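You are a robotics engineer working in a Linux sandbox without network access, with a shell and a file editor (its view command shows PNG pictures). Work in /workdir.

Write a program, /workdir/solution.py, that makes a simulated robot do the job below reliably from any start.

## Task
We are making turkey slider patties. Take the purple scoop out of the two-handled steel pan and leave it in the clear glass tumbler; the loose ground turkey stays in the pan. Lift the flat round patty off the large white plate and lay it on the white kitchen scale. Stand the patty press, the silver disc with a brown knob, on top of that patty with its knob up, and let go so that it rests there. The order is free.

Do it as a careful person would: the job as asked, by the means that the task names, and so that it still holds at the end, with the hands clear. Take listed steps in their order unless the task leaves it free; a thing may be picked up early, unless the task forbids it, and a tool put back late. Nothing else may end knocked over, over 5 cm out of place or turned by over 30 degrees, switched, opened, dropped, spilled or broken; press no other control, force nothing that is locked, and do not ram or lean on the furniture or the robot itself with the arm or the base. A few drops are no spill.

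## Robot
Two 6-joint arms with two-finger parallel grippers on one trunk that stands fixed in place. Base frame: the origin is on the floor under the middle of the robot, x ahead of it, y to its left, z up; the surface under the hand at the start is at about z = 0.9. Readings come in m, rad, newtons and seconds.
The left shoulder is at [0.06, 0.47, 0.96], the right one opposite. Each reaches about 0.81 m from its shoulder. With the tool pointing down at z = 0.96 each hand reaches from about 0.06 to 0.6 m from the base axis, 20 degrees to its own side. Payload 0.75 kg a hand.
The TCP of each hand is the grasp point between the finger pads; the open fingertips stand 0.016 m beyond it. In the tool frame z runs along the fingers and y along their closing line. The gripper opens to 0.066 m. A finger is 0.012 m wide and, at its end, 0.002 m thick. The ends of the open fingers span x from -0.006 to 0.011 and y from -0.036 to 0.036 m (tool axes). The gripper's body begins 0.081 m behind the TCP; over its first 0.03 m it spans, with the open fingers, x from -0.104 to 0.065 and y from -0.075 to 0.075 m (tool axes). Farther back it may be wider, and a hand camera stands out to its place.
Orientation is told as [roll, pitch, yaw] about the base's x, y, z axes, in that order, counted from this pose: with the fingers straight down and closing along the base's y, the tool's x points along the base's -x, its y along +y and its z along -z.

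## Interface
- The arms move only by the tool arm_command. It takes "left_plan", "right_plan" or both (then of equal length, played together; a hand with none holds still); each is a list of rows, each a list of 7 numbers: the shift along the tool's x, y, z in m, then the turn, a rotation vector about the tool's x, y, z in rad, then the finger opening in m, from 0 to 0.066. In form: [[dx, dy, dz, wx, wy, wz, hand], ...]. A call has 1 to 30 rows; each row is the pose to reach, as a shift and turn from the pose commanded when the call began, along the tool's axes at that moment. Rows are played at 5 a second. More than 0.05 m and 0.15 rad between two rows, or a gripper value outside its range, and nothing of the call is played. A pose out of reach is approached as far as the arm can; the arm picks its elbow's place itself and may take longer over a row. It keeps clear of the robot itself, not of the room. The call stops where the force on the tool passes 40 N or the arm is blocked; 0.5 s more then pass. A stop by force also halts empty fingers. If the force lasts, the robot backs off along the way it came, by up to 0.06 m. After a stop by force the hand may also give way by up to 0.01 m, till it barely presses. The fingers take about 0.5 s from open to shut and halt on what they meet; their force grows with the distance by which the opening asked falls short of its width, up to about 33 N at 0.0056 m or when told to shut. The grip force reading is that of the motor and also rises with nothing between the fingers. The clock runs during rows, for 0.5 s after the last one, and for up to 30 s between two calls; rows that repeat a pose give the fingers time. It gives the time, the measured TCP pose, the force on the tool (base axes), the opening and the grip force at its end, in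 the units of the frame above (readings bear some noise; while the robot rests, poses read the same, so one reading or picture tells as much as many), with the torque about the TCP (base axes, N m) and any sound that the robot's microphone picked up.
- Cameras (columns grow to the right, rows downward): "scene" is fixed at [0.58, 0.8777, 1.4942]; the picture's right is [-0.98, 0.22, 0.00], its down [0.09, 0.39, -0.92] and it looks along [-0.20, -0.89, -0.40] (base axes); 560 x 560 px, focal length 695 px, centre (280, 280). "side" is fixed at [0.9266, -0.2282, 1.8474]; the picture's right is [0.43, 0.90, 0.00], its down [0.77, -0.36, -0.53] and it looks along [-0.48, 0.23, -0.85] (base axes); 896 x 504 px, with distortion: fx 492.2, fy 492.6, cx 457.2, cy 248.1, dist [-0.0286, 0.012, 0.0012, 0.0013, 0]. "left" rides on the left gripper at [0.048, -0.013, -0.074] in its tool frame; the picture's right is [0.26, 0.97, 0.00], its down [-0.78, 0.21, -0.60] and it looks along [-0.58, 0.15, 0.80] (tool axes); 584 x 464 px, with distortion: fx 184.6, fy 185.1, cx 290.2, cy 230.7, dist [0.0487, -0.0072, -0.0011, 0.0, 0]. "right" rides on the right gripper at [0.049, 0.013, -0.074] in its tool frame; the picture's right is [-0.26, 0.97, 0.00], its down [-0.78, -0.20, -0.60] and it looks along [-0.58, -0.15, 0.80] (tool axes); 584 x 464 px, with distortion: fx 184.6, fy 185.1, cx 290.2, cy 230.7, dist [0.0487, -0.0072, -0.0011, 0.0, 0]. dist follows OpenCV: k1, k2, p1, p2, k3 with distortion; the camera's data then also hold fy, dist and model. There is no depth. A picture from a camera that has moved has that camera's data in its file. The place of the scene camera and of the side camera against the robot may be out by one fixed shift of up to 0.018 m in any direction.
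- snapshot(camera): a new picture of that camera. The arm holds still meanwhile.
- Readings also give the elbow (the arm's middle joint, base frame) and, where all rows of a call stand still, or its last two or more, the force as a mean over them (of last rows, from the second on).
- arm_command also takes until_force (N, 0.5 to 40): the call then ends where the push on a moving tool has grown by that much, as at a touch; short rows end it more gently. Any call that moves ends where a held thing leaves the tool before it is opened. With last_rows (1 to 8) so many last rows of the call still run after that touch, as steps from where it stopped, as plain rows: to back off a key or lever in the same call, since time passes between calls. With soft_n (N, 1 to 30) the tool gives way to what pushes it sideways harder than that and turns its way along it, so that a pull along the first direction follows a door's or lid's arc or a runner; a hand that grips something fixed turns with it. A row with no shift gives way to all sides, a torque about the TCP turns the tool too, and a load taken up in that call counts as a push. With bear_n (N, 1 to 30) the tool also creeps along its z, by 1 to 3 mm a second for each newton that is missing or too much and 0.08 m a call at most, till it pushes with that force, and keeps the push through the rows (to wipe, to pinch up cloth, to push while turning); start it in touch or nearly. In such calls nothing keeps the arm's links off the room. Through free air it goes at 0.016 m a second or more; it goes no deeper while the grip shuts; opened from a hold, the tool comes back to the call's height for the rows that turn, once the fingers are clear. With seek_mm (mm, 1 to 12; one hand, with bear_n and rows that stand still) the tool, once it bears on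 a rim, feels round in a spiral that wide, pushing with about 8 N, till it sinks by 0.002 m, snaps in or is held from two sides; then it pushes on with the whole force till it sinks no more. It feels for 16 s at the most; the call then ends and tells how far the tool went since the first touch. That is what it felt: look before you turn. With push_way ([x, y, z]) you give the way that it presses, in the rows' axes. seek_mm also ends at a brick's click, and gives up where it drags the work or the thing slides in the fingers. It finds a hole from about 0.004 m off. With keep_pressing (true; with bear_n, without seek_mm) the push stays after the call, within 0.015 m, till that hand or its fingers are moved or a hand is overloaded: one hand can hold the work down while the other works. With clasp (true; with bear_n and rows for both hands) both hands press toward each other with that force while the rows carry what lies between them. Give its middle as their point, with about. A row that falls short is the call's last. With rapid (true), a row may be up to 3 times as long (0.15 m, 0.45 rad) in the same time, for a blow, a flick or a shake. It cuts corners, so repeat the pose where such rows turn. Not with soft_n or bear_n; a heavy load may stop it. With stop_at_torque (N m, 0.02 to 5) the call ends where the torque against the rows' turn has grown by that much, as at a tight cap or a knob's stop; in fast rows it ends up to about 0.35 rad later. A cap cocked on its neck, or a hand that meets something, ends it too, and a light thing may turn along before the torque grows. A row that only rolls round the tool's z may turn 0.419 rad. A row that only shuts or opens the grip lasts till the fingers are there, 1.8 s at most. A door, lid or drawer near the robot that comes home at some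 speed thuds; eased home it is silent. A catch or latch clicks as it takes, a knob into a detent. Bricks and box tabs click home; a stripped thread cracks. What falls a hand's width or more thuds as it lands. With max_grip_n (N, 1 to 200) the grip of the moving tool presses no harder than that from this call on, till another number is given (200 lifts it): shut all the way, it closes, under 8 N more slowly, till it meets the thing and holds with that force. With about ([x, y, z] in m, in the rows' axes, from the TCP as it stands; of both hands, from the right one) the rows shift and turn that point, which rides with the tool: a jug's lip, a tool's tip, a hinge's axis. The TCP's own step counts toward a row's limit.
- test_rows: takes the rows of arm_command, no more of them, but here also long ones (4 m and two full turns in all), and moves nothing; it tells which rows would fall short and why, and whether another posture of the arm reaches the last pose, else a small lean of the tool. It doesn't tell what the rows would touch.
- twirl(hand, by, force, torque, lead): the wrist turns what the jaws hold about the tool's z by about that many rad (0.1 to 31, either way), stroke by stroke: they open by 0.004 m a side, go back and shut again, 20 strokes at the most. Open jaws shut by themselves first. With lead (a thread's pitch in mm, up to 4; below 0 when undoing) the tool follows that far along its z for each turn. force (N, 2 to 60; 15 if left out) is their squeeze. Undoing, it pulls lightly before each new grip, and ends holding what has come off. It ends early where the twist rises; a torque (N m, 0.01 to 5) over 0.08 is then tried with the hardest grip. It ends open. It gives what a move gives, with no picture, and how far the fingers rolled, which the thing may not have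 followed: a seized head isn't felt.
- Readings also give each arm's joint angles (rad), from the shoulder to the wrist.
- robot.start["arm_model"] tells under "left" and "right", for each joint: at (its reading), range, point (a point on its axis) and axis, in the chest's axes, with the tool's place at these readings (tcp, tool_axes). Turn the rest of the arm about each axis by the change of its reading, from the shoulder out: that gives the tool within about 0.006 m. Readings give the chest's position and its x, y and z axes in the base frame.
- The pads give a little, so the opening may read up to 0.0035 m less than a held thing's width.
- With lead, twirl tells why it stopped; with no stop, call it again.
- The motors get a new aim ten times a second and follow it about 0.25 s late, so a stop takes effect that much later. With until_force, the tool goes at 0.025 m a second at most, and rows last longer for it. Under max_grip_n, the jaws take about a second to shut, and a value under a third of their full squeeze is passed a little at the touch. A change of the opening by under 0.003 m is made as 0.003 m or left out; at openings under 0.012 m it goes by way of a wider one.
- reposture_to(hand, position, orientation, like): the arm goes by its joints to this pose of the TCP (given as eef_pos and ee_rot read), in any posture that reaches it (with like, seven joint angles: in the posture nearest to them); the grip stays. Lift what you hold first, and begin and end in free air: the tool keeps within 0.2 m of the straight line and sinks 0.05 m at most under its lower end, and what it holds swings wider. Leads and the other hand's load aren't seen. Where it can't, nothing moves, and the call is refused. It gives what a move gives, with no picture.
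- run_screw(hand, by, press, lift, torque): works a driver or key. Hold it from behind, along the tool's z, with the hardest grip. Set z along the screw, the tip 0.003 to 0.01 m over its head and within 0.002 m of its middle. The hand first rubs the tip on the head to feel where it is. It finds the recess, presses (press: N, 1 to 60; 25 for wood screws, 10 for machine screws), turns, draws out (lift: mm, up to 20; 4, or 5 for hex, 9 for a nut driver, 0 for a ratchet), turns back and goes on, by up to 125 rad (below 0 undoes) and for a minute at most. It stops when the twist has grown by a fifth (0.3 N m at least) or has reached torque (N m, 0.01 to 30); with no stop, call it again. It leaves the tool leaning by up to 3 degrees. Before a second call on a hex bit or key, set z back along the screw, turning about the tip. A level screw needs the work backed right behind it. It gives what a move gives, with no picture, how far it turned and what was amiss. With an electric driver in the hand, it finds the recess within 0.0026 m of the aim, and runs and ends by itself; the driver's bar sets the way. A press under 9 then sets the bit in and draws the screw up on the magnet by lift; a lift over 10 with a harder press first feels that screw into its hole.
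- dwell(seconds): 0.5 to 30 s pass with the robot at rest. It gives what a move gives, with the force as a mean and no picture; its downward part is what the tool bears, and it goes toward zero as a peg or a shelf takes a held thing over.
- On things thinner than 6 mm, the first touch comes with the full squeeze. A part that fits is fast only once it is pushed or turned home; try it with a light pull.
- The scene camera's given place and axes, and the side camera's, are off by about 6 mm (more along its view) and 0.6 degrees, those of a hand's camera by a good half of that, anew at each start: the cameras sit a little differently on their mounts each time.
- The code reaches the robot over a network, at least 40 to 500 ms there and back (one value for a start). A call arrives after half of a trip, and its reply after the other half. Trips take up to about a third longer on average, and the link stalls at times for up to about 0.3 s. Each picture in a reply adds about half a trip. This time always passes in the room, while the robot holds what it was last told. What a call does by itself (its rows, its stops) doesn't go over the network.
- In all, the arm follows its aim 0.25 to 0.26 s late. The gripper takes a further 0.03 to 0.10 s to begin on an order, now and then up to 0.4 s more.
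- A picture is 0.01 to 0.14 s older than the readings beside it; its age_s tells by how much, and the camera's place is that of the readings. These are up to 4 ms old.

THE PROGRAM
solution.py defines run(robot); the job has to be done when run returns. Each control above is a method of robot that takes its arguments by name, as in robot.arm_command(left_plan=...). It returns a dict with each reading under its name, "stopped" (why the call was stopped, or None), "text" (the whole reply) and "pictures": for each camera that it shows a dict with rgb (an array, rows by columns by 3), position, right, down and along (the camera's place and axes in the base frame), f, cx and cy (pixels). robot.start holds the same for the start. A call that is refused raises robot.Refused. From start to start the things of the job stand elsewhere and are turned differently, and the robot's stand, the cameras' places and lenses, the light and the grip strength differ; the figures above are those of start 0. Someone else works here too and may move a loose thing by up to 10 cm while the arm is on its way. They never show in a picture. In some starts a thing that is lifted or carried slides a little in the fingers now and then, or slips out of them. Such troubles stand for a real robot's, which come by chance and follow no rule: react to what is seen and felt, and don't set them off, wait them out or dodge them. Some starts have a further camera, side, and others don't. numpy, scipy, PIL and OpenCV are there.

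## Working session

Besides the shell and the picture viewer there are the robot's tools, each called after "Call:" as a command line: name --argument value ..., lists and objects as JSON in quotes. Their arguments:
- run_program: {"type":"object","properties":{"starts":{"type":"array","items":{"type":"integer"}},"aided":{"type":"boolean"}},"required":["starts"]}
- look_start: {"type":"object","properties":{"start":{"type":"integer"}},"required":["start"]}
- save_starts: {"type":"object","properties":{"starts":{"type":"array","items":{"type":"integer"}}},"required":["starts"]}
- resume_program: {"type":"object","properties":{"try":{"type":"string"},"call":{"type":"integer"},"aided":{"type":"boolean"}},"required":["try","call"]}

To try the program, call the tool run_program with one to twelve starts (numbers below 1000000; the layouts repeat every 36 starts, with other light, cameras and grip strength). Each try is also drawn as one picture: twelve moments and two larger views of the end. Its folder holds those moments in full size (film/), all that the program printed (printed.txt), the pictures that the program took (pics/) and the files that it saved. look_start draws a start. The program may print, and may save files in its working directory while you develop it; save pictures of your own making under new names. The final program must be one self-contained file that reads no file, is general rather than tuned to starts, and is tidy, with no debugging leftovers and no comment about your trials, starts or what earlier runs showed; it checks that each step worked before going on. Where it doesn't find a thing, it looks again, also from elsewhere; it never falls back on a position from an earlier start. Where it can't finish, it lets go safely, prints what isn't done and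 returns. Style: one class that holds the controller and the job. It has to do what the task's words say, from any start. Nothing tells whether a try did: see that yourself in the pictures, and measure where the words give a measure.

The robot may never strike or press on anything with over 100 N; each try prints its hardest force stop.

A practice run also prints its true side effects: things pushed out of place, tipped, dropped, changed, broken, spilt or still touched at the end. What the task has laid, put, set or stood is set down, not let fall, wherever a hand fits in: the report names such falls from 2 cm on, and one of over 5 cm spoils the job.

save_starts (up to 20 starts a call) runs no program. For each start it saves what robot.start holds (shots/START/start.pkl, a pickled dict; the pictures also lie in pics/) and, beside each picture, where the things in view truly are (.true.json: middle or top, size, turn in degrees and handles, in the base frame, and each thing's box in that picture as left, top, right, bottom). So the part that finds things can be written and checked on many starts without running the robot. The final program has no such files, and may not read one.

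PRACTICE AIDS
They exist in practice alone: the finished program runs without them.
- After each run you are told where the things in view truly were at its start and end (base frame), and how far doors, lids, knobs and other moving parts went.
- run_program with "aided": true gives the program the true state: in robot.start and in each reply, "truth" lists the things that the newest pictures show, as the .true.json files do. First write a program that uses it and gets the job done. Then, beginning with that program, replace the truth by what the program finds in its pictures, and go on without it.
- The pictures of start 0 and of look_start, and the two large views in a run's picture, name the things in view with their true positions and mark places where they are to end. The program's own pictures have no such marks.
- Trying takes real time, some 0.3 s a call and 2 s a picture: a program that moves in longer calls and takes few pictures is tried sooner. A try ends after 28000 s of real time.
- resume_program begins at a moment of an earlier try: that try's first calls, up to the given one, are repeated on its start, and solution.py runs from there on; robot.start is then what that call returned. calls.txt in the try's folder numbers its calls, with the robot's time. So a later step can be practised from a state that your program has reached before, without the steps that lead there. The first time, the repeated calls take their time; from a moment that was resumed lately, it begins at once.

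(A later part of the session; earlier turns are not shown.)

```bash
cd /workdir; cat src/f_finding.py src/h_run.py
```

```text
    # Finding things.

    def nearer(self, point):
        return min((hand for hand in HANDS if hand not in self.held), key=lambda hand: np.linalg.norm(point - SHOULDER[hand]))

    def inspect(self, hand, target, away, sides=SIDES):
        views = [self.look_at(hand, target, away, *side) for side in sides]
        return [view for view in views if view is not None]

    def find_landmarks(self):
        for hand, ahead, aside, tilt in [("right", 0.27, 0.3, 0.3), ("right", 0.33, 0.5, 0.5), ("right", 0.36, 0.15, 0.5),
                                         ("left", 0.33, 0.2, 0.4), ("left", 0.3, 0.45, 0.4)]:
            self.park(OTHER[hand])
            self.travel(hand, frame([ahead, -SIGN[hand] * aside, 1.24], tool_axes(0.1 * SIGN[hand], tilt)))
            self.look(hand)
            if len(self.landmarks) == len(OUTLINES):
                return
        raise RuntimeError("the plate and the scale are not to be seen")

    def survey(self, sides):
        """Pictures of the whole work place from each free hand and from the fixed cameras."""
        views = []
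        for hand in [hand for hand in ("right", "left") if hand not in self.held]:
            if OTHER[hand] not in self.held:
                self.park(OTHER[hand])
            views += self.inspect(hand, self.landmark("scale")[:3, 3] + [0.03, -0.13 * SIGN[hand], 0], 0.34, sides)
            self.park(hand)
        views += [self.look(name) for name in self.fixed]
        self.forget("play", 0.0)
        for view in views:
            view.eye = self.camera(view, self.state)
        return views

    def ground(self, points, margin=0.0):
        """Height of what lies under points or within a margin of them: the scale, the plate or the table."""
        out = np.abs(apply(inverse(self.landmark("scale")), points)[..., :2]) - SCALE_HALF
        radius = np.linalg.norm((points - self.landmark("plate")[:3, 3])[..., :2], axis=-1)
        plate = np.interp(radius, (0.6 * PLATE_RADIUS, PLATE_RADIUS), (PLATE_WELL, PLATE_RIM)) * (radius < PLATE_RADIUS + margin)
        return self.table + np.maximum(SCALE_TOP * (out.max(-1) < margin), plate)

    def rested(self, scoop):
        """A scoop's pose, raised as far as it would reach into the ground."""
        return shifted(scoop, np.clip(-self.headroom(moved(scoop, SCOOP)), 0, 0.003) * UP)

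    def spot_patty(self, views, near, half):
        """The patty's outline, searched window by window outward from a place; of several pictures, two must agree."""
        def level(point):
            return np.r_[point[:2], self.ground(point) + PATTY_MIDDLE]

        for window in sorted(level_grid(near, (half, half), 0.04, 0.0).reshape(-1, 3), key=lambda at: np.linalg.norm(at - near)):
            if "pan" in self.things and np.linalg.norm((window - self.things["pan"][:3, 3])[:2]) < PAN_RADIUS + 0.03:
                continue
            middles = []
            for view in sorted(views, key=lambda view: np.linalg.norm((view.eye[:3, 3] - window)[:2]))[:5]:
                outline = patty_outline(view, level(window))
                outline = None if outline is None else patty_outline(view, level(centroid(outline)))
                if outline is not None:
                    if len(views) == 1 or any(np.linalg.norm(centroid(outline) - middle) < 0.015 for middle in middles):
                        return outline
                    middles.append(centroid(outline))
        return None

    def spot(self, name, views, near, half):
        """Pose of a thing that these pictures show within reach of a place; None if they do not."""
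        if not views:
            return None
        if name == "scoop":
            sights = scoop_sights(views)
            pose = spot_scoop(sights, self.table) if sights and sights.count > 1 else None
            return None if pose is None else self.rested(pose)
        if name == "patty":
            outline = self.spot_patty(views, near, min(half, 0.24))
            return None if outline is None else frame(centroid(outline) - PATTY_MIDDLE * UP)
        bases = (0.0, 0.012, 0.024, 0.036) if name == "press" else (0.0,)
        score, pose = max((spot_rings(views, name, self.table + base, near, (min(half, 0.32), half)) for base in bases),
                          key=lambda found: found[0])
        if name == "press" and len(views) > 1:
            score, pose = max((spot_rings(views, name, pose[2, 3] + more, pose[:3, 3], (0.012, 0.012))
                               for more in np.arange(-0.008, 0.009, 0.002)), key=lambda found: found[0])
        return pose if score > SEEN[name] else None

    def examine(self, name, guess):
        """Pose of a thing by close pictures of where it is thought to be; None if they do not show it."""
        target = apply(guess, [0, 0, 0.0 if name == "patty" else 0.04])
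        hand = self.nearer(target)
        if OTHER[hand] not in self.held:
            self.park(OTHER[hand])
        views = self.inspect(hand, target, 0.22, SIDES[2:] if name == "patty" else SIDES)
        if name in ("scoop", "tumbler"):
            views += [self.look(camera) for camera in self.fixed]
        return self.spot(name, views, guess[:3, 3], 0.12)

    def find(self, name):
        """Look for a thing closely where it was last, else all over the table and then closely."""
        for sides in (None, SURVEY[:3], SURVEY[3:]):
            guess = self.things.get(name)
            if sides:
                near = self.things.get(name, self.landmark("plate" if name == "patty" else "scale"))
                guess = self.spot(name, self.survey(sides), near[:3, 3], 0.6)
            for _ in range(3):
                pose = None if guess is None else self.examine(name, guess)
                if pose is None:
                    break
                self.things[name] = pose
                if distance(guess, pose)[0] < 0.03:
                    return pose
                guess = pose
        raise RuntimeError(f"the {name} is not to be seen")

    def begin(self):
        """Calibrate both arms and take stock of the table."""
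        for hand in HANDS:
            self.reset_aim(hand)
        self.find_landmarks()
        views = self.survey(SURVEY)
        for name in ("pan", "scoop", "tumbler", "press", "patty"):
            near = self.landmark("plate" if name == "patty" else "scale")[:3, 3] + [0.2 * (name == "pan"), 0, 0]
            pose = self.spot(name, views, near, 0.6)
            if pose is not None:
                self.things[name] = pose
            elif name != "pan":
                self.find(name)
        if "pan" not in self.things:
            scoop = self.things["scoop"]
            self.things["pan"] = frame((scoop[:3, 3] + 0.17 * unit(scoop[:3, 2] * [1, 1, 0])) * [1, 1, 0] + self.table * UP)
        self.things["pan"], self.unknown = spot_handles(views, self.things["pan"]), 0.0
        return True

    # The whole job.

    def put_back(self, hand):
        """Set a load down where it was taken from."""
        load = self.held[hand]
        rest = load.source @ inverse(load.pose)
        if load.name == "scoop":
            self.travel(hand, shifted(rest, 0.13 * UP))
        else:
            self.travel(hand, shifted(rest, 0.03 * UP), level=True)
        self.lower(hand, rest)

    def let_go(self, hand):
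        """Bring a load as far down as there is room, and open the hand."""
        room = self.room(hand, [self.posture(hand)], skip=("arm",))
        self.attempt(self.glide, hand, shifted(self.pose(hand), -max(room, 0) * UP), 0.005, False)
        self.release(hand)

    def recover(self, keep=()):
        """After a mishap: give up a load that is gone, set down one that is still held, and get the hands clear."""
        for hand, load in list(self.held.items()):
            if not self.holds(hand, load.name):
                self.release(hand)
            elif load.name not in keep:
                self.attempt(self.put_back, hand)
                if hand in self.held:
                    self.let_go(hand)
        for hand in HANDS:
            self.rise(hand)

    def attempt(self, step, *arguments):
        try:
            return step(*arguments)
        except (RuntimeError, self.robot.Refused) as trouble:
            print(f"{step.__name__}: {trouble}")
            return None

    def persist(self, step):
        """Repeat a step until it is seen to be done; gives the number of tries that it took, or None."""
        for tries in range(TRIES):
            done = self.attempt(step)
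            if done:
                return tries
            if done is None:
                self.attempt(self.recover, ("scoop",))
        self.attempt(self.recover)
        return None

    def run(self):
        """Take the steps in turn until all three stand checked without anything being touched in between."""
        steps = {"the patty is not on the scale": self.lay_patty, "the press is not on the patty": self.stand_press,
                 "the scoop is not in the tumbler": self.move_scoop}
        tries, calm = dict.fromkeys(steps), 0
        if self.persist(self.begin) is not None:
            for lack in islice(cycle(steps), 3 * len(steps)):
                tries[lack] = self.persist(steps[lack])
                calm = {0: calm + 1, None: 0}.get(tries[lack], 1)
                if calm == len(steps):
                    break
        self.attempt(self.recover)
        for hand in HANDS:
            self.attempt(self.park, hand)
        lacks = [lack for lack, count in tries.items() if count is None]
        print("Not done: " + "; ".join(lacks) if lacks else "Done.")


def run(robot):
    Job(robot).run()
```

```bash
cd /workdir; cat src/g_job.py
```

```text
    # Taking and leaving.

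    def take(self, hand, name, opening, force=200):
        thing = self.things.pop(name)
        self.held[hand] = SimpleNamespace(name=name, pose=inverse(self.pose(hand)) @ thing, source=thing)
        self.grip(hand, opening, force)
        self.check_hold(hand)

    def release(self, hand, opening=OPEN):
        load = self.held.pop(hand)
        self.things[load.name] = self.pose(hand) @ load.pose
        self.grip(hand, opening)

    def holds(self, hand, name):
        """Whether a thing is between the fingers: soft meat by its colour there, anything else by its width."""
        if name != "patty":
            return GRIP_WIDTHS[name][0] < self.gap(hand) < GRIP_WIDTHS[name][1]
        return meat_coloured(self.look(hand), apply(self.pose(hand), level_grid((-0.018, 0), (0.004, 0.008), 0.002, 0.002)))

    def check_hold(self, hand):
        if not self.holds(hand, self.held[hand].name):
            raise RuntimeError(f"the {self.held[hand].name} is not in the {hand} hand")

    def back_off(self, hand, way=0.06):
        self.glide(hand, self.pose(hand) @ frame([0, 0, -way]), 0.01)

    def set_down(self, hand, path, opening=OPEN):
        """Lower the load through poses of the tool, let go if it got there, and draw the hand back."""
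        postures = [self.solve(hand, pose) for pose in path]
        if any(q is None for q in postures):
            raise RuntimeError(f"the place for the {self.held[hand].name} is out of reach")
        self.follow(hand, postures, free=False)
        if distance(self.pose(hand), path[-1])[0] > 0.018:
            raise RuntimeError(f"the {self.held[hand].name} did not get down to its place")
        self.release(hand, opening)
        self.back_off(hand, 0.05)

    def lower(self, hand, goal):
        self.set_down(hand, straight(self.pose(hand), goal, 0.0035))

    # The patty.

    def on_scale(self, point, within):
        return np.linalg.norm((apply(inverse(self.landmark("scale")), point) - WEIGHING_PAN)[:2]) < within

    def patty_grasp(self, hand, outline, spins):
        """Fingertips just over the ground on both sides of the patty's narrowest width: the pose and that width."""
        middle, options = centroid(outline), []
        for spin, tilt in product(spins, (0.0, 0.12, 0.25)):
            axes = tool_axes(bearing(hand, middle) + spin, tilt)
            across = (outline - middle) @ axes[:, 1]
            at = (middle + axes[:, 1] * (across.max() + across.min()) / 2) * [1, 1, 0]
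            tips = max(self.ground(at + side * axes[:, 1] * OPEN / 2) for side in (-1, 1)) + 0.002
            options.append((frame(at + tips * UP, axes) @ frame([-PATTY_AHEAD, 0, -FINGERTIP]), np.ptp(across),
                            -50 * np.ptp(across) - 0.1 * abs(spin) - 8 * tilt))
        paths = [[shifted(pose, 0.075 * UP), pose] for pose, _, _ in options]
        index = self.choose(hand, paths, [merit for _, _, merit in options], OPEN, ("patty", "plate", "scale", "arm"), -0.002)[1]
        if index is None:
            raise RuntimeError("the patty is out of reach")
        return options[index][:2]

    def lay_patty(self):
        """True if the patty lies on the scale; else one try at laying it there."""
        if self.on_scale(self.things["press"][:3, 3], 0.05):
            return True
        middle = self.find("patty")[:3, 3]
        if self.on_scale(middle, 0.035):
            return True
        hand = self.nearer(middle)
        grasp = self.patty_grasp(hand, middle + circle(0.033, PATTY_MIDDLE, 16)[0], [0.0])[0]
        spins = np.arange(-1.6, 1.61, 0.1)
        self.grip(hand, OPEN)
        for _ in range(2):
            self.travel(hand, shifted(grasp, 0.075 * UP))
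            outline = self.spot_patty([self.look(hand)], middle, 0.0)
            if outline is None or np.linalg.norm((centroid(outline) - middle)[:2]) > 0.015:
                raise RuntimeError("the patty is no longer where it was")
            grasp, width = self.patty_grasp(hand, outline, spins)
            spins = [np.arctan2(-grasp[0, 1], grasp[1, 1]) - bearing(hand, middle)]
        self.things["patty"] = frame(centroid(outline))
        self.approach(hand, shifted(grasp, 0.024 * UP), 0.002)
        self.glide(hand, grasp, 0.004, free=False)
        self.take(hand, "patty", min(PATTY_SQUEEZE * width, 0.043), 12)
        for height, step in ((0.012, 0.003), (0.04, 0.005)):
            self.glide(hand, shifted(grasp, height * UP), step)
        self.check_hold(hand)
        self.travel(hand, shifted(self.patty_place(hand), 0.028 * UP), level=True)
        self.check_hold(hand)
        place = self.patty_place(hand)
        self.glide(hand, shifted(place, 0.02 * UP), 0.01)
        self.lower(hand, place)
        return False

    def patty_place(self, hand):
        """The tool's pose that has the held patty just over the weighing pan, as level as the reach allows."""
        target, now, load = apply(self.landmark("scale"), WEIGHING_PAN), self.pose(hand), self.held[hand].pose
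        heading, poses, merits = np.arctan2(-now[0, 1], now[1, 1]), [], []
        for spin, tilt, short in product(np.arange(-1.6, 1.61, 0.2), np.arange(0, 0.91, 0.075), (0.0, 0.012)):
            axes = tool_axes(bearing(hand, target) + spin, tilt)
            lowest = 0.003 + FINGERTIP * np.cos(tilt) + 0.02 * np.sin(tilt)
            at = target - (axes @ load[:3, 3]) * [1, 1, 0] - short * flat(bearing(hand, target)) + lowest * UP
            poses.append(frame(at, axes))
            merits.append(-5 * tilt - 30 * short - 0.3 * abs(bearing(hand, target) + spin - heading))
        index = self.choose(hand, [[shifted(pose, 0.03 * UP), pose] for pose in poses], merits, OPEN, ("patty", "scale"))[1]
        if index is None:
            raise RuntimeError("the scale is out of reach")
        return poses[index]

    # The press.

    def at_knob(self, hand, base, hold):
        """The best pose of a hand that holds the press like this while it stands at a point: its score and the pose."""
        swings = np.arange(-1.6, 1.61, 0.2)
        poses = [frame(base, turn([0, 0, bearing(hand, base) + swing])) @ hold for swing in swings]
        paths = [[pose @ frame([0, 0, -0.06]), pose, shifted(pose, 0.035 * UP)] for pose in poses]
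        score, index = self.choose(hand, paths, -0.1 * np.abs(swings), OPEN, ("press", "arm"))
        return score, None if index is None else poses[index]

    def over_patty(self, hand, seat, hold, height):
        pose = self.at_knob(hand, apply(self.landmark("scale"), seat), hold)[1]
        if pose is None:
            raise RuntimeError("the patty is out of reach")
        return shifted(pose, height * UP)

    def press_on_patty(self):
        press, patty = self.things["press"][:3, 3], self.things["patty"][:3, 3]
        return np.linalg.norm((press - patty)[:2]) < 0.02 and self.on_scale(press, 0.05) and press[2] > self.table + SCALE_TOP + 0.006

    def stand_press(self):
        """True if the press stands on the patty; else one try at standing it there."""
        base = self.find("press")[:3, 3]
        if self.press_on_patty():
            return True
        if not self.on_scale(base, 0.09):
            self.find("patty")
        if not self.on_scale(self.things["patty"][:3, 3], 0.035):
            raise RuntimeError("the patty is not on the scale")
        seat = apply(inverse(self.landmark("scale")), self.things["patty"][:3, 3] + PATTY_HEIGHT * UP)
        holds = {tilt: frame(KNOB_MIDDLE * UP, tool_axes(0, tilt)) @ frame(-PAD) for tilt in np.arange(0, 1.21, 0.1)}
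        ends = (base, apply(self.landmark("scale"), seat))
        score, hand, tilt = max((min(self.at_knob(hand, end, holds[tilt])[0] for end in ends) - tilt, hand, tilt)
                                for hand, tilt in product(HANDS, holds))
        if not np.isfinite(score):
            raise RuntimeError("the press is out of reach")
        self.park(OTHER[hand])
        grasp = self.at_knob(hand, base, holds[tilt])[1]
        self.grip(hand, OPEN)
        self.travel(hand, grasp @ frame([0, 0, -0.06]))
        score, seen = spot_rings([self.look(hand)], "press", base[2], base, (0.02, 0.02))
        if score < SEEN["press"]:
            raise RuntimeError("the press is no longer where it was")
        grasp = shifted(grasp, seen[:3, 3] - base)
        self.things["press"] = grasp @ inverse(holds[tilt])
        self.approach(hand, grasp)
        self.take(hand, "press", 0.0)
        hold = inverse(self.held[hand].pose)
        self.glide(hand, shifted(grasp, 0.03 * UP), 0.005)
        self.travel(hand, self.over_patty(hand, seat, hold, 0.025), level=True)
        for camera in (hand, *self.fixed):
            self.look(camera)
        self.check_hold(hand)
        self.glide(hand, self.over_patty(hand, seat, hold, 0.012), 0.006)
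        self.lower(hand, self.over_patty(hand, seat, hold, 0.0))
        return False

    # The scoop.

    def scoop_entry(self, hand, in_hand, start, stay=0.3):
        """The best way for a hand to put the scoop that it holds like this into the tumbler: score and index.

        Ways for which the wrist has to turn little from its start are preferred by the weight stay."""
        tools = self.things["tumbler"] @ ENTRIES @ inverse(in_hand)
        paths = np.concatenate([tools, tools[:, 1:] @ frame([0, 0, -0.05])], 1)
        turned = np.linalg.norm((backward(hand, tools[:, 0]) - backward(hand, start))[:, 3:], axis=1)
        return self.choose(hand, paths, np.minimum(ENTRY_PLAY / 0.006, 1.2) - stay * turned, SCOOP_OPENING, ("scoop", "arm"), 0.004)

    def scoop_picks(self, skew, cant):
        """Scores of the hands and grasps that reach the scoop where it lies; best are those that also reach the tumbler."""
        scoop, near = self.things["scoop"], self.nearer(self.things["tumbler"][:3, 3])
        for grasp in scoop_grasps((0.016, 0.035, 0.055, 0.075, 0.095), skew, cant):
            depth = apply(grasp, PAD)[2]
            inset = max(-self.headroom(moved(scoop @ grasp, hand_balls(SCOOP_OPENING))), 0) / max(-(scoop @ grasp)[2, 2], 0.1)
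            grasp = grasp @ frame([0, 0, -inset])
            path = [scoop @ grasp @ frame([0, 0, -0.05]), scoop @ grasp, drawn_out(scoop) @ grasp]
            missed = sum(np.all(np.less(distance(path[1], pose), (0.012, 0.5))) for pose in self.missed)
            for hand in HANDS if inset < 0.011 - 0.012 * abs(cant) else ():
                merit = -100 * inset - missed - 4 * abs(skew) - 6 * abs(cant)
                score = self.choose(hand, [path], merit, SCOOP_OPENING, REACHED_INTO, 0.004)[0]
                if np.isfinite(score):
                    handed = -2 - 40 * min(depth, 0.08 - 0.5 * depth) - 2 * (1 - grasp[2, 2]) - 2 * (hand == near)
                    yield score + max(self.scoop_entry(hand, inverse(grasp), path[2])[0], handed), hand, grasp

    def sight_scoop(self, hand, below=0.0):
        """Pictures of a held scoop, by the other hand and the fixed cameras."""
        target = apply(self.pose(hand) @ self.held[hand].pose, [0, 0, 0.11]) - below * UP
        views = self.inspect(OTHER[hand], target, 0.22, ((0.6, 0.8, 0), (-0.6, 0.8, 0), (0, 0.5, 0)))
        return views + [self.look(camera) for camera in self.fixed]

    def measure_hold(self, hand, views):
        """Find in pictures how the scoop sits in a hand; gives how far that is from what was thought."""
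        self.check_hold(hand)
        load, sights = self.held[hand], scoop_sights(views, hand)
        pose = fit_scoop(sights, [load.pose], 0.02, 0.4) if sights else None
        if pose is None:
            raise RuntimeError(f"the scoop is not to be seen in the {hand} hand")
        load.pose, before = pose, load.pose
        return np.linalg.norm(apply(pose, SCOOP[:, :3]) - apply(before, SCOOP[:, :3]), axis=1).max()

    def pick_scoop(self):
        picks = []
        for skew, cant in ASKEW:
            if not any(score > -4 * (abs(skew) + abs(cant)) for score, _, _ in picks):
                picks += self.scoop_picks(skew, cant)
        if not picks:
            raise RuntimeError("the scoop is out of reach")
        _, hand, grasp = max(picks, key=lambda pick: pick[0])
        self.park(OTHER[hand])
        self.grip(hand, SCOOP_OPENING)
        self.travel(hand, self.things["scoop"] @ grasp @ frame([0, 0, -0.05]))
        sights = scoop_sights([self.look(hand)])
        scoop = fit_scoop(sights, [self.things["scoop"]], 0.006, 0.03, (0.0,)) if sights else None
        if scoop is None or distance(scoop, self.things["scoop"])[0] > 0.015:
            raise RuntimeError("the scoop is no longer where it was")
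        self.things["scoop"] = scoop = self.rested(scoop)
        self.missed.append(scoop @ grasp)
        self.approach(hand, scoop @ grasp)
        self.take(hand, "scoop", 0.0)
        self.glide(hand, drawn_out(scoop) @ grasp, 0.006)
        self.rise(hand, 0.02)
        self.check_hold(hand)
        self.missed.pop()

    def meeting(self, giver):
        """Where the hands meet: the scoop's pose there, and the taker's grasp; best is one that goes on into the tumbler."""
        taker, tumbler = OTHER[giver], self.things["tumbler"][:3, 3]
        in_hand = self.held[giver].pose
        holding = moved(inverse(in_hand), hand_balls(SCOOP_OPENING))
        scoops = np.array([frame([x, y, self.table + z], tool_axes(heading, tilt, roll)) for x, y, z, heading, tilt, roll in product(
            tumbler[0] + np.array([-0.12, -0.06, 0.0]), (-0.08, 0.0, 0.08), (0.2, 0.26), np.arange(12) * np.pi / 6,
            (0.3, 0.7, 1.1), np.arange(8) * np.pi / 4)])
        giving = backward(giver, (scoops @ inverse(in_hand))[:, None] @ np.array([np.eye(4), frame([0, 0, -0.06])]))
        eases = self.ease(giver, giving)
        scoops, giving, eases = (values[np.isfinite(eases)] for values in (scoops, giving, eases))
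        best = (-np.inf, None, None)
        for grasp in scoop_grasps((0.016, 0.035, 0.05, 0.06)):
            between_hands = apart(moved(grasp, hand_balls(SCOOP_OPENING)), holding)
            if between_hands < 0.008:
                continue
            entry = max(self.scoop_entry(taker, inverse(grasp), grasp, 0.0)[0], -4 - 40 * apply(grasp, PAD)[2] + 2 * grasp[2, 2])
            taking = backward(taker, (scoops @ grasp)[:, None] @ np.array([frame([0, 0, -0.06]), np.eye(4)]))
            scores = entry + eases + self.ease(taker, taking) + min(between_hands / 0.02, 1) - 3 * scoops[:, 2, 3]
            for index in np.argsort(-scores)[:40]:
                if scores[index] <= best[0]:
                    break
                if min(self.room(giver, giving[index], skip=("arm",)), self.room(taker, taking[index], skip=("arm",))) > 0.03 and \
                        apart(*(arm_balls(*arm, OPEN)[10:] for arm in ((giver, giving[index, 0]), (taker, taking[index, 1])))) > 0.025:
                    best = (scores[index], scoops[index], grasp)
        if best[1] is None:
            raise RuntimeError("the hands cannot pass the scoop on")
        return best[1:]

    def hand_over(self, giver):
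        taker, load = OTHER[giver], self.held[giver]
        for _ in range(3):
            scoop, grasp = self.meeting(giver)
            self.park(taker)
            self.travel(giver, scoop @ inverse(load.pose))
            views = self.sight_scoop(giver)
            if self.measure_hold(giver, views) < 0.02:
                break
        self.grip(taker, SCOOP_OPENING)
        self.travel(taker, self.pose(giver) @ load.pose @ grasp @ frame([0, 0, -0.06]))
        self.measure_hold(giver, views + [self.look(taker)])
        self.approach(taker, self.pose(giver) @ load.pose @ grasp)
        self.grip(taker, 0.0)
        if self.holds(taker, "scoop"):
            load.pose, self.held = inverse(grasp), {taker: load}
        empty = giver if taker in self.held else taker
        self.grip(empty, SCOOP_OPENING)
        self.back_off(empty)

    def scoop_in_tumbler(self):
        bowl = apply(self.things["scoop"], BOWL[:, :3].mean(0)) - self.things["tumbler"][:3, 3]
        return np.linalg.norm(bowl[:2]) < 0.028 and bowl[2] < 0.065

    def move_scoop(self):
        """True if the scoop stands in the tumbler; else one try at putting it there."""
        self.find("tumbler")
        if not self.held:
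            self.find("scoop")
            if self.scoop_in_tumbler():
                return True
            self.pick_scoop()
        hand, load = next(iter(self.held.items()))
        for _ in range(3):
            if self.scoop_entry(hand, load.pose, self.pose(hand))[1] is None:
                self.hand_over(hand)
                hand = next(iter(self.held))
        for sighted in range(4):
            index = self.scoop_entry(hand, load.pose, self.pose(hand), 1.5 if sighted else 0.3)[1]
            if index is None:
                raise RuntimeError("the tumbler is out of reach")
            entry = self.things["tumbler"] @ ENTRIES[index]
            self.park(OTHER[hand])
            shift, angle = distance(self.pose(hand) @ load.pose, entry[0])
            if sighted and shift < 0.05 and angle < 0.6:
                break
            self.travel(hand, entry[0] @ inverse(load.pose))
            views = self.sight_scoop(hand, 0.05)
            self.measure_hold(hand, views)
            tumbler = self.spot("tumbler", views, self.things["tumbler"][:3, 3], 0.12)
            if tumbler is None:
                raise RuntimeError("the tumbler is no longer where it was")
            self.things["tumbler"] = tumbler
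        else:
            raise RuntimeError("the scoop does not get over the tumbler")
        bowl = frame(BOWL[:, :3].mean(0))
        path = [pose @ inverse(load.pose @ bowl) for pose in straight(*(entry @ bowl), 0.005)]
        self.glide(hand, entry[0] @ inverse(load.pose), 0.008)
        self.glide(hand, path[2], 0.005)
        self.check_hold(hand)
        self.set_down(hand, path[3:], SCOOP_OPENING)
        self.rise(hand)
        return False
```

```bash
cd /workdir; cat dev/devjob.py dev/sol_full.py dev/sol_drop.py dev/lg.sh dev/ev.sh dev/sub.py dev/sn.py; cat dev/sim.py
```

```text
import sys,pickle,time,functools,traceback; sys.path.insert(0,'/workdir/dev')
from built import *
import built
np.set_printoptions(precision=4,suppress=True,linewidth=220)
NAMES={'press':'patty press','tumbler':'tumbler','scoop':'purple portion scoop','scale':'kitchen scale','plate':'white patty plate'}
class Counted:
    def __init__(s,r): s.r=r; s.calls=0; s.start=r.start; s.Refused=r.Refused
    def __getattr__(s,n):
        f=getattr(s.r,n)
        def g(**k): s.calls+=1; return f(**k)
        return g
class Dev(Job):
    def __init__(s,robot,resume=None,quiet=True):
        if quiet: sys.stdout=open('log.txt','w',buffering=1)
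        pickle.dump(robot.start,open('start.pkl','wb')); s.truth={}; s.n=0; s.tag=''; s.nm=0
        robot=Counted(robot)
        if resume:
            s.__dict__.update(pickle.load(open('/workdir/runs/'+resume,'rb'))); s.robot=robot; robot.calls=s.calls
        else: super().__init__(robot)
    def mark(s,name,**more):
        s.more=more; s.calls=s.robot.calls; s.nm+=1; print('MARK',f'mark_{s.nm:02d}_{name}.pkl',s.robot.calls,'t',s.reply['time_s'])
        pickle.dump({k:v for k,v in s.__dict__.items() if k!='robot'},open(f'mark_{s.nm:02d}_{name}.pkl','wb'))
    def note(s,r):
        super().note(r); s.tr(r)
        if r.get('stopped'): print('   STOP',r['stopped'][:90],[np.round(s.joints[h],2) for h in HANDS if h in r['stopped']])
        for k in r:
            if 'out of reach' in k: print('   SHORT',k,r[k])
        if 'sound' in r.get('text',''): print('   SOUND',[l for l in r['text'].splitlines() if 'sound' in l])
    def tr(s,r):
        for t in r.get('truth',[]):
            o=s.truth.get(t['name']); s.truth[t['name']]=t
            if o and 'centre' in t and any(w in t['name'] for w in('patty','tumbler','scoop','scale','steel','pan','board')) and np.linalg.norm(np.subtract(o['centre'],t['centre']))>0.004 and not any(l.name in t['name'] for l in s.held.values()):
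                print('   MOVED',t['name'],o['centre'],'->',t['centre'],t.get('tilt'),'call',s.robot.calls,'tools',[s.pose(h)[:3,3].round(2) for h in HANDS])
    def look(s,name,tag=None):
        r=s.robot.snapshot(camera=name); s.tr(r); d=r['pictures'][name]
        v=s.take_in(new_view(name,d)); tag=tag or s.tag
        pickle.dump(dict(cam=name,pic=d,tag=tag,read={k:x for k,x in s.reply.items() if k not in('pictures','text','truth')},truth=dict(s.truth),eye=v.eye,hidden=np.packbits(v.hidden),state=s.state.copy(),things=dict(s.things),held=dict(s.held),q=dict(s.joints),tool={h:s.pose(h) for h in HANDS}),open(f'snap{s.n:03d}_{name}_{tag}.pkl','wb'))
        print(f'    look {s.n} {name} {v.found}'); s.n+=1
        return v
    def mine(s,n):
        if n=='patty': n=next((k for k in s.truth if 'patty' in k and 'plate' not in k and 'press' not in k),None)
        else: n=NAMES.get(n)
        if n not in s.truth or 'kitchen scale' not in s.truth: return None
        k=s.truth['kitchen scale']
        return apply(s.landmark('scale')@inverse(frame([*k['centre'][:2],0.9],turn([0,0,np.radians(k['yaw'])]))),s.truth[n]['centre'])
    def cmp(s,n,pose):
        t=s.mine(n)
        if pose is None: return 'None'
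        p=apply(pose,{'scoop':[-0.0065,0,0.082],'press':[0,0,0.0375],'tumbler':[0,0,0.046],'patty':[0,0,0.009]}.get(n,[0,0,0]))
        return f'{p} z{np.round(pose[:3,2],2)}'+('' if t is None else f' miss {np.round((p-t)*1e3,1)}')
    def spot(s,name,views,near,half):
        t=time.process_time(); p=super().spot(name,views,near,half); print(f'   spot {name} n={len(views)} half {half} -> {s.cmp(name,p)} ({time.process_time()-t:.1f}s)'); return p
    def show(s,h,tag,goal=None):
        p=s.pose(h); e='' if goal is None else f'err {np.round((p[:3,3]-goal[:3,3])*1e3,1)} {np.round(np.degrees(turn_vector(p[:3,:3]@goal[:3,:3].T)),1)}'
        print(f"   {tag:7s} {h[0]} t={s.reply['time_s']} {p[:3,3]} {e} gap {s.gap(h)} gf {s.reply[h+'_grip_force']} F {s.reply[h+'_force']} q {np.round(s.joints[h],2)}")
    def glide(s,h,goal,*a,**k):
        try: super().glide(h,goal,*a,**k)
        finally: s.show(h,'glide',goal)
    def travel(s,h,goal,*a,**k):
        try: super().travel(h,goal,*a,**k)
        finally:
            if h in s.held or goal[2,3]<1.15: s.show(h,'travel',goal)
    def grip(s,h,*a,**k):
        try: super().grip(h,*a,**k)
        finally: s.show(h,'grip')
    def holds(s,h,name):
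        r=super().holds(h,name); l=s.held.get(h); print('   holds',h,name,r,s.gap(h),l and s.cmp(l.name,s.pose(h)@l.pose),s.ptilt() if name=='patty' else ''); return r
    def ptilt(s):
        t=s.truth.get('turkey patty'); return t and f"top {1e3*(t['top_z']-t['centre'][2]):.0f} corners {[round(1e3*(c[2]-t['centre'][2])) for c in t['corners']]}"
    def measure_hold(s,h,*k):
        a=s.held[h].pose; v=super().measure_hold(h,*k); b=s.held[h].pose
        print('   in hand moved',np.round(np.array(distance(a,b))*[1e3,57.3],1),'max',np.round(1e3*v,1),s.cmp('scoop',s.pose(h)@b)); return v
    def pick_scoop(s):
        print('   truth scoop',{k:v for k,v in s.truth.get('purple portion scoop',{}).items() if k in('centre','yaw','tilt')}); t=time.process_time()
        try: super().pick_scoop()
        finally:
            for h,l in s.held.items(): g=inverse(l.pose); print('   picked',h,'at',apply(g,PAD),'y',g[:3,1].round(2),'z',g[:3,2].round(2),f'{time.process_time()-t:.0f}s')
    def meeting(s,h):
        t=time.process_time(); r=super().meeting(h); print('   meeting',r[0][:3,3],r[0][:3,2],f'{time.process_time()-t:.1f}s'); return r
    def set_down(s,h,path,*a):
        print('   set_down goal',path[-1][:3,3]); super().set_down(h,path,*a)
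    def attempt(s,step,*a):
        s.tag=step.__name__
        if step.__name__ in('begin','lay_patty','stand_press','move_scoop'): s.mark(step.__name__)
        print('STEP',step.__name__); r=super().attempt(step,*a); print('  ->',r); return r
    def jump(s,h,goal):
        q=s.solve(h,goal); assert q is not None,(goal,backward(h,goal)); s.follow(h,s.swing(h,s.posture(h),q))
def guarded(f):
    def g(robot):
        try: f(robot)
        except Exception: print(traceback.format_exc()); raise
    return g
import sys; sys.path.insert(0,'/workdir/dev')
from devjob import *
@guarded
def run(robot):
    built.TRIES=3
    Dev(robot).run()
import sys,os; sys.path.insert(0,'/workdir/dev')
from devjob import *
class Drop(Dev):
    def follow(s,h,postures,free=True):
        if h in s.held and s.held[h].name==s.what and s.left is not None:
            at=s.pose(h)
            for i,q in enumerate(postures):
                p=forward(h,q); s.left-=distance(at,p)[0]; at=p
                if s.left<0:
                    s.left=None; super().follow(h,postures[:i+1]); print('   DROP',s.cmp(s.what,s.pose(h)@s.held[h].pose))
                    keep=s.opening[h]; s.opening[h]=s.gap(h)+0.012; s.play(h,[s.aim[h]]*4); s.opening[h]=keep; s.play(h,[s.aim[h]]*3); s.check_hold(h)
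        super().follow(h,postures,free)
@guarded
def run(robot):
    n=int(os.getcwd().split('start')[-1]); built.TRIES=3
    built.PATTY_AHEAD,built.PATTY_SQUEEZE=[(.004,.64),(.006,.64),(.004,.70),(.004,.76)][n%4]
    j=Drop(robot); j.what='scoop'; j.left=0.13+0.02*(n%12); print('VARIANT',built.PATTY_AHEAD,built.PATTY_SQUEEZE,j.left); j.run()
#!/bin/bash
grep -v -e '^    look' -e 'MOVED ground' -e 'MOVED slider' /workdir/runs/$1/log.txt | sed -e 's/ gf .* q \[/ q[/' -e 's/  */ /g' | cut -c1-${2:-170}
#!/bin/bash
# events of runs: dev/ev.sh RUN
cd /workdir; for d in runs/$1*; do echo -n "== ${d#runs/}: "; dev/lg.sh ${d#runs/} 200 | grep -E "${2:-MOVED (patty press|tumbler|kitchen|white|steel)|STOP.*(force|blocked)|SHORT|SOUND|^[a-z_]+:|Done|Not done|meeting|Trace|DROP|truth scoop|picked}" | sed -e 's/ tools .*//' -e 's/purple portion //' -e "s/'//g" -e 's/ miss.*//' -e 's/meeting.*/HO/' -e 's/move_scoop: the/ms:/' -e 's/\(\.[0-9][0-9][0-9]\)[0-9]*/\1/g' | grep -v 'truth scoop.*0.984' | uniq -c | sed -e 's/^ *1 / /' -e 's/  */ /g' | tr '\n' '|'; echo; done
def sub(p,*pairs):
    s=open(p).read()
    for a,b in zip(pairs[::2],pairs[1::2]):
        assert s.count(a)==1,(p,a,s.count(a)); s=s.replace(a,b)
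    open(p,'w').write(s)
def cut(p,a,b,new):
    s=open(p).read(); i=s.index(a); j=s.index(b,i) if b else len(s); open(p,'w').write(s[:i]+new+s[j:])
from data import *
run=sys.argv[1]; what=sys.argv[2]; size=float(sys.argv[3]); ims=[]
for n in sys.argv[4:]:
    v=load(glob.glob(f'runs/{run}*/snap{int(n):03d}_*.pkl')[0] if '_' not in run else glob.glob(f'runs/{run}/snap{int(n):03d}_*.pkl')[0])
    if what=='all': im=bgr(v)
    else:
        name={'press':'patty press','tumbler':'tumbler','scoop':'purple portion scoop','patty':'turkey patty'}[what]
        im=cropat(v,mine(v,name),size)
    im=cv2.resize(im,(int(400*im.shape[1]/im.shape[0]),400),interpolation=cv2.INTER_CUBIC) if what!='all' else cv2.resize(im,(504,400))
    cv2.putText(im,f'{n} {v.name}',(4,16),0,0.55,(0,255,0),1); ims.append(im)
k=3 if what=='all' else 4
while len(ims)%k: ims.append(ims[0]*0)
cv2.imwrite('pics/sn.png',np.vstack([np.hstack(ims[i:i+k]) for i in range(0,len(ims),k)]))
"""Kinematic stand-in for planning tests: perfect tracking, perception = truth + noise."""
import sys,glob,pickle,json,time,io,contextlib,traceback; sys.path.insert(0,'/workdir/dev')
import built
from built import *
np.set_printoptions(precision=3,suppress=True,linewidth=200)
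class Refused(Exception): pass
def truth(s):
    T={}
    for f in glob.glob(f'/workdir/shots/{s}/pics/*.true.json'):
        for t in json.load(open(f))['things']: T[t['name']]=t
    c=lambda n:np.array([*T[n]['centre'][:2],0.9])
    W=dict(tumbler=frame(c('tumbler')),press=frame(c('patty press')),pan=frame(c('purple portion scoop')+[.097,.073,0],turn([0,0,2.69])),patty=frame(c('turkey patty')+[0,0,.006]),plate=frame(c('turkey patty')),scale=frame(c('turkey patty')+[-.08,.25,0]))
    W['scoop']=frame(T['purple portion scoop']['centre'],tool_axes(np.pi/4,0.628,np.pi))@frame([0.0065,0,-0.082]); return W
class Sim(Job):
    def __init__(s,start,seed=0,disturb=None,slip=None,verbose=False):
        s.W=truth(start); s.rng=np.random.default_rng(seed); s.disturb=disturb; s.slip=slip; s.att={}; s.g={h:OPEN for h in HANDS}; s.events=[]; s.worst={}; s.rows=0; s.looks=0; s.minel=9; s.carried=0; s.verbose=verbose; s.tag=''; s.high={}
        s.slipat=s.rng.uniform(0.18,0.32) if slip=='scoop' else s.rng.uniform(0.03,0.28); s.scoop0=s.W['scoop']; s.cpu={}
        super().__init__(SimpleNamespace(start=pickle.load(open(f'/workdir/shots/{start}/start.pkl','rb')),Refused=Refused))
        s.trail={h:np.zeros((2,6)) for h in HANDS}
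        built.spot_rings=lambda views,name,base,mid,half:(1,s.seen(name)) if np.linalg.norm((s.W[name][:3,3]-mid)[:2])<0.025 else (0,None)
        built.spot_handles=lambda views,pan: pan
        built.scoop_sights=lambda views,holder=None: SimpleNamespace(holder=holder,count=3)
        def fit(sights,guesses,shift,angle,rolls=None):
            p=s.seen('scoop')
            if sights.holder: p=inverse(s.pose(sights.holder))@p
            return p if distance(p,guesses[0])[0]<3*shift+0.01 else None
        built.fit_scoop=fit
    def seen(s,n):
        if n=='scoop': return s.W[n]@twist(s.rng.normal(0,[.001]*3+[.01,.01,.05]))
        return shifted(s.W[n],s.rng.normal(0,[.001,.001,0]))
    def gap(s,h): return s.g[h]
    def reset_aim(s,h): s.aim[h]=s.joints[h]
    def ev(s,t):
        s.events.append(t)
        if s.verbose: print('   ',t,file=sys.stderr)
    def look(s,name):
        s.looks+=1
        for n in('plate','scale'): s.state[SLOTS[n]][:2]=s.W[n][:2,3]; s.landmarks.add(n)
        return SimpleNamespace(name=name,eye=frame())
    def camera(s,v,st): return frame()
    def spot(s,n,views,near,half):
        if not views or n!='scoop' and np.abs((s.W[n][:3,3]-near)[:2]).max()>half or s.W[n][2,3]<0.5: return None
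        return s.seen(n)
    def spot_patty(s,v,near,half):
        p=s.seen('patty')[:3,3]; return p+circle(0.032,0.01,40)[0] if np.linalg.norm((p-near)[:2])<0.035 else None
    def holds(s,h,name): return h in s.att and s.att[h][0]==name
    def truegaps(s,h):
        keep=s.things,s.held,s.unknown,s.landmarks,s.state.copy()
        own=[a[0] for a in s.att.values()]
        s.things={n:p for n,p in s.W.items() if n not in own}; s.held={k:SimpleNamespace(name=a[0],pose=a[1]) for k,a in s.att.items()}; s.unknown=0; s.landmarks=set()
        both=len(s.att)==2 or (own==['scoop'] and s.tag=='hand_over')
        out={}
        for n in list(s.things)+['arm']:
            skip=tuple(k for k in list(s.things)+['arm','button','hollow'] if k!=n)+(('scoop',) if both and n=='arm' else ())
            if n=='pan' and (own==['scoop'] or 'scoop' in s.things and 0): skip+=('scoop',) if np.linalg.norm((s.W['scoop'][:3,3]-s.W['pan'][:3,3])[:2])<0.24 and s.tag=='pick_scoop' else ()
            if n=='tumbler' and s.tag=='set_down': skip+=('scoop',)
            if n in('plate','scale') and s.tag in('set_down','grasping'): continue
            g=s.gaps(h,[s.posture(h)],skip=skip); out['table']=g[0]; out['trunk']=g[1]
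            if len(g)>2: out[n]=g[2:].min()
        s.things,s.held,s.unknown,s.landmarks,s.state=keep; return out
    def rest(s,n,how):
        p=s.W[n]
        if n=='scoop':
            bowl=apply(p,BOWL[:,:3].mean(0))
            if np.linalg.norm((bowl-s.W['tumbler'][:3,3])[:2])<0.02: s.ev(f'scoop in tumbler fall {bowl[2]-0.935:.3f}') if bowl[2]>0.95 else 0; s.W[n]=shifted(p,min(0.935-bowl[2],0)*UP); return
            if np.linalg.norm((bowl-s.W['pan'][:3,3])[:2])<0.13: s.W[n]=s.scoop0; s.ev(how+' scoop into pan'); return
            for _ in range(300):
                c=(bowl+s.rng.normal(0,0.04,3))*[1,1,0]; up=s.rng.random()<0.7
                q=frame(c+(s.ground(c)+(0.0135 if up else 0.008))*UP,tool_axes(np.arctan2(p[1,2],p[0,2])+s.rng.normal(0,0.7),1.67 if up else 1.57,np.pi*up))@frame([0,0,-0.082])
                b=apply(q,SCOOP[:,:3]); lift=max(s.ground(x) for x in b[::5])-s.ground(c)
                if all(np.linalg.norm((b-s.W[k][:3,3])[:,:2],axis=1).min()>r for k,r in(('tumbler',.045),('press',.055),('pan',.13))) and b[:,0].min()>0.24: break
            s.W[n]=shifted(q,lift*UP); s.ev(f'{how} scoop on table {c[:2]} dir {q[:2,2]} up={up}')
        else:
            at=p[:3,3].copy(); z=s.ground(at)+(0.018 if n=='press' and np.linalg.norm((at-s.W['patty'][:3,3])[:2])<0.04 else 0)
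            if how=='slip' or at[2]-z>0.012: s.ev(f'{how} {n} {at[:2]} fall {at[2]-z:.3f}')
            s.W[n]=frame([at[0],at[1],z])
    def play(s,h,aims,**o):
        for a in aims:
            if not (np.all(a>JOINT_LOW-0.12) and np.all(a<JOINT_HIGH+0.1)): s.ev(f'LIMIT {s.tag} {a}')
            before=s.pose(h); s.joints[h]=s.aim[h]=np.array(a); s.rows+=1; now=s.pose(h)
            if h in s.att:
                n=s.att[h][0]; s.W[n]=now@s.att[h][1]; s.minel=min(s.minel,a[2]); s.high[n]=max(s.high.get(n,0),apply(s.W[n],LOADS[n][:,:3])[:,2].min()-0.9)
                if n==s.slip:
                    s.carried+=distance(before,now)[0]
                    if s.carried>s.slipat and len(s.att)==1:
                        s.slip=None; del s.att[h]; s.g[h]=0; s.rest(n,'slip')
                        if n!='patty': s.check_hold(h)
            d=s.disturb
            if d and d not in [x[0] for x in s.att.values()] and np.linalg.norm(now[:3,3]-s.W[d][:3,3])<(0.14 if d in('patty','press','scoop') else 0.25) and now[2,3]<1.15:
                for _ in range(200):
                    q=shifted(s.W[d],s.rng.uniform(0.05,0.1)*flat(s.rng.uniform(0,6.3))); R=dict(press=.05,tumbler=.04,pan=.17,scale=.11,plate=.127,patty=.035)
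                    if q[0,3]>0.29 and (np.linalg.norm((q[:3,3]-s.W['plate'][:3,3])[:2])<0.08 if d=='patty' else all(np.linalg.norm((q[:3,3]-s.W[k][:3,3])[:2])>R[k]+R[d]+.005 for k in R if k not in(d,'patty'))): s.W[d]=q; s.ev(f'moved {d} to {q[:2,3]}'); break
                s.disturb=None
            for n,g in s.truegaps(h).items():
                key=(n,s.tag)
                if g<s.worst.get(key,9): s.worst[key]=g
        if o:
            if s.opening[h]<0.05 and h not in s.att:
                pad=apply(s.pose(h),PAD)
                for n,pts in(('patty',[[0,0,.012]]),('press',[[0,0,KNOB_MIDDLE]]),('scoop',SCOOP[:,:3])):
                    if np.linalg.norm(apply(s.W[n],pts)-pad,axis=1).min()<0.014: s.att[h]=(n,inverse(s.pose(h))@s.W[n]); s.g[h]=dict(patty=.041,press=.038,scoop=.02)[n]
                if h not in s.att: s.g[h]=s.opening[h]; s.ev('empty grip')
            elif s.opening[h]>=0.05:
                s.g[h]=s.opening[h]
                if h in s.att:
                    n=s.att.pop(h)[0]
                    if not s.att: s.rest(n,'release')
        return True
    def attempt(s,step,*a):
        buf=io.StringIO()
        with contextlib.redirect_stdout(buf): r=super().attempt(step,*a)
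        if buf.getvalue(): s.ev(buf.getvalue().strip())
        return r
def tagged(name,tag=None):
    def f(s,*a,**k):
        old=s.tag; s.tag=tag or name; t=time.process_time()
        if name=='hand_over': s.ev('HO')
        try: return getattr(Job,name)(s,*a,**k)
        finally: s.tag=old; s.cpu[name]=s.cpu.get(name,0)+time.process_time()-t
    f.__name__=name; setattr(Sim,name,f)
for n in('lay_patty','stand_press','move_scoop','pick_scoop','hand_over','set_down','look_at','park','meeting','travel','recover','approach'): tagged(n) if n not in('approach','travel') else 0
def one(start,seed=0,disturb=None,slip=None,verbose=False):
    t=time.time(); j=Sim(start,seed,disturb,slip,verbose); buf=io.StringIO()
    try:
        with contextlib.redirect_stdout(buf): j.run()
    except Exception: buf.write('CRASH '+traceback.format_exc())
    W=j.W; ok=[np.linalg.norm((W['patty'][:3,3]-apply(W['scale'],WEIGHING_PAN))[:2])<0.035,np.linalg.norm((W['patty'][:3,3]-W['press'][:3,3])[:2])<0.02,np.linalg.norm((apply(W['scoop'],BOWL[:,:3].mean(0))-W['tumbler'][:3,3])[:2])<0.02]
    exp={('plate','lay_patty'),('patty','lay_patty'),('patty','set_down'),('scale','lay_patty'),('press','stand_press'),('press','set_down'),('patty','stand_press'),('table','lay_patty'),('scoop','set_down'),('scoop','pick_scoop'),('table','stand_press'),('table','set_down')}
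    close={f'{k[0]}@{k[1]}':round(g*1e3) for k,g in j.worst.items() if g<0.008 and k not in exp}
    return f"{start:2d} {'ok ' if all(ok) else 'FAIL'} {buf.getvalue().strip()} el{j.minel:.2f} high { [float(round(v,2)) for k,v in j.high.items()] } {close} {time.time()-t:.0f}s".replace('np.float64','').replace("'",'')+(' HO' if 'HO' in j.events else '')+''.join('\n      '+e for e in j.events if e!='HO')
if __name__=='__main__':
    from multiprocessing import Pool
    import argparse; a=argparse.ArgumentParser(); a.add_argument('starts',nargs='*',type=int); a.add_argument('-d'); a.add_argument('-s'); a.add_argument('--seed',type=int,default=0); a.add_argument('-v',action='store_true'); a=a.parse_args()
    def job(s): return one(s,a.seed*100+s,a.d,a.s,a.v)
    with Pool(2) as p:
        for r in p.imap(job,a.starts or range(36)): print(r,flush=True)
```

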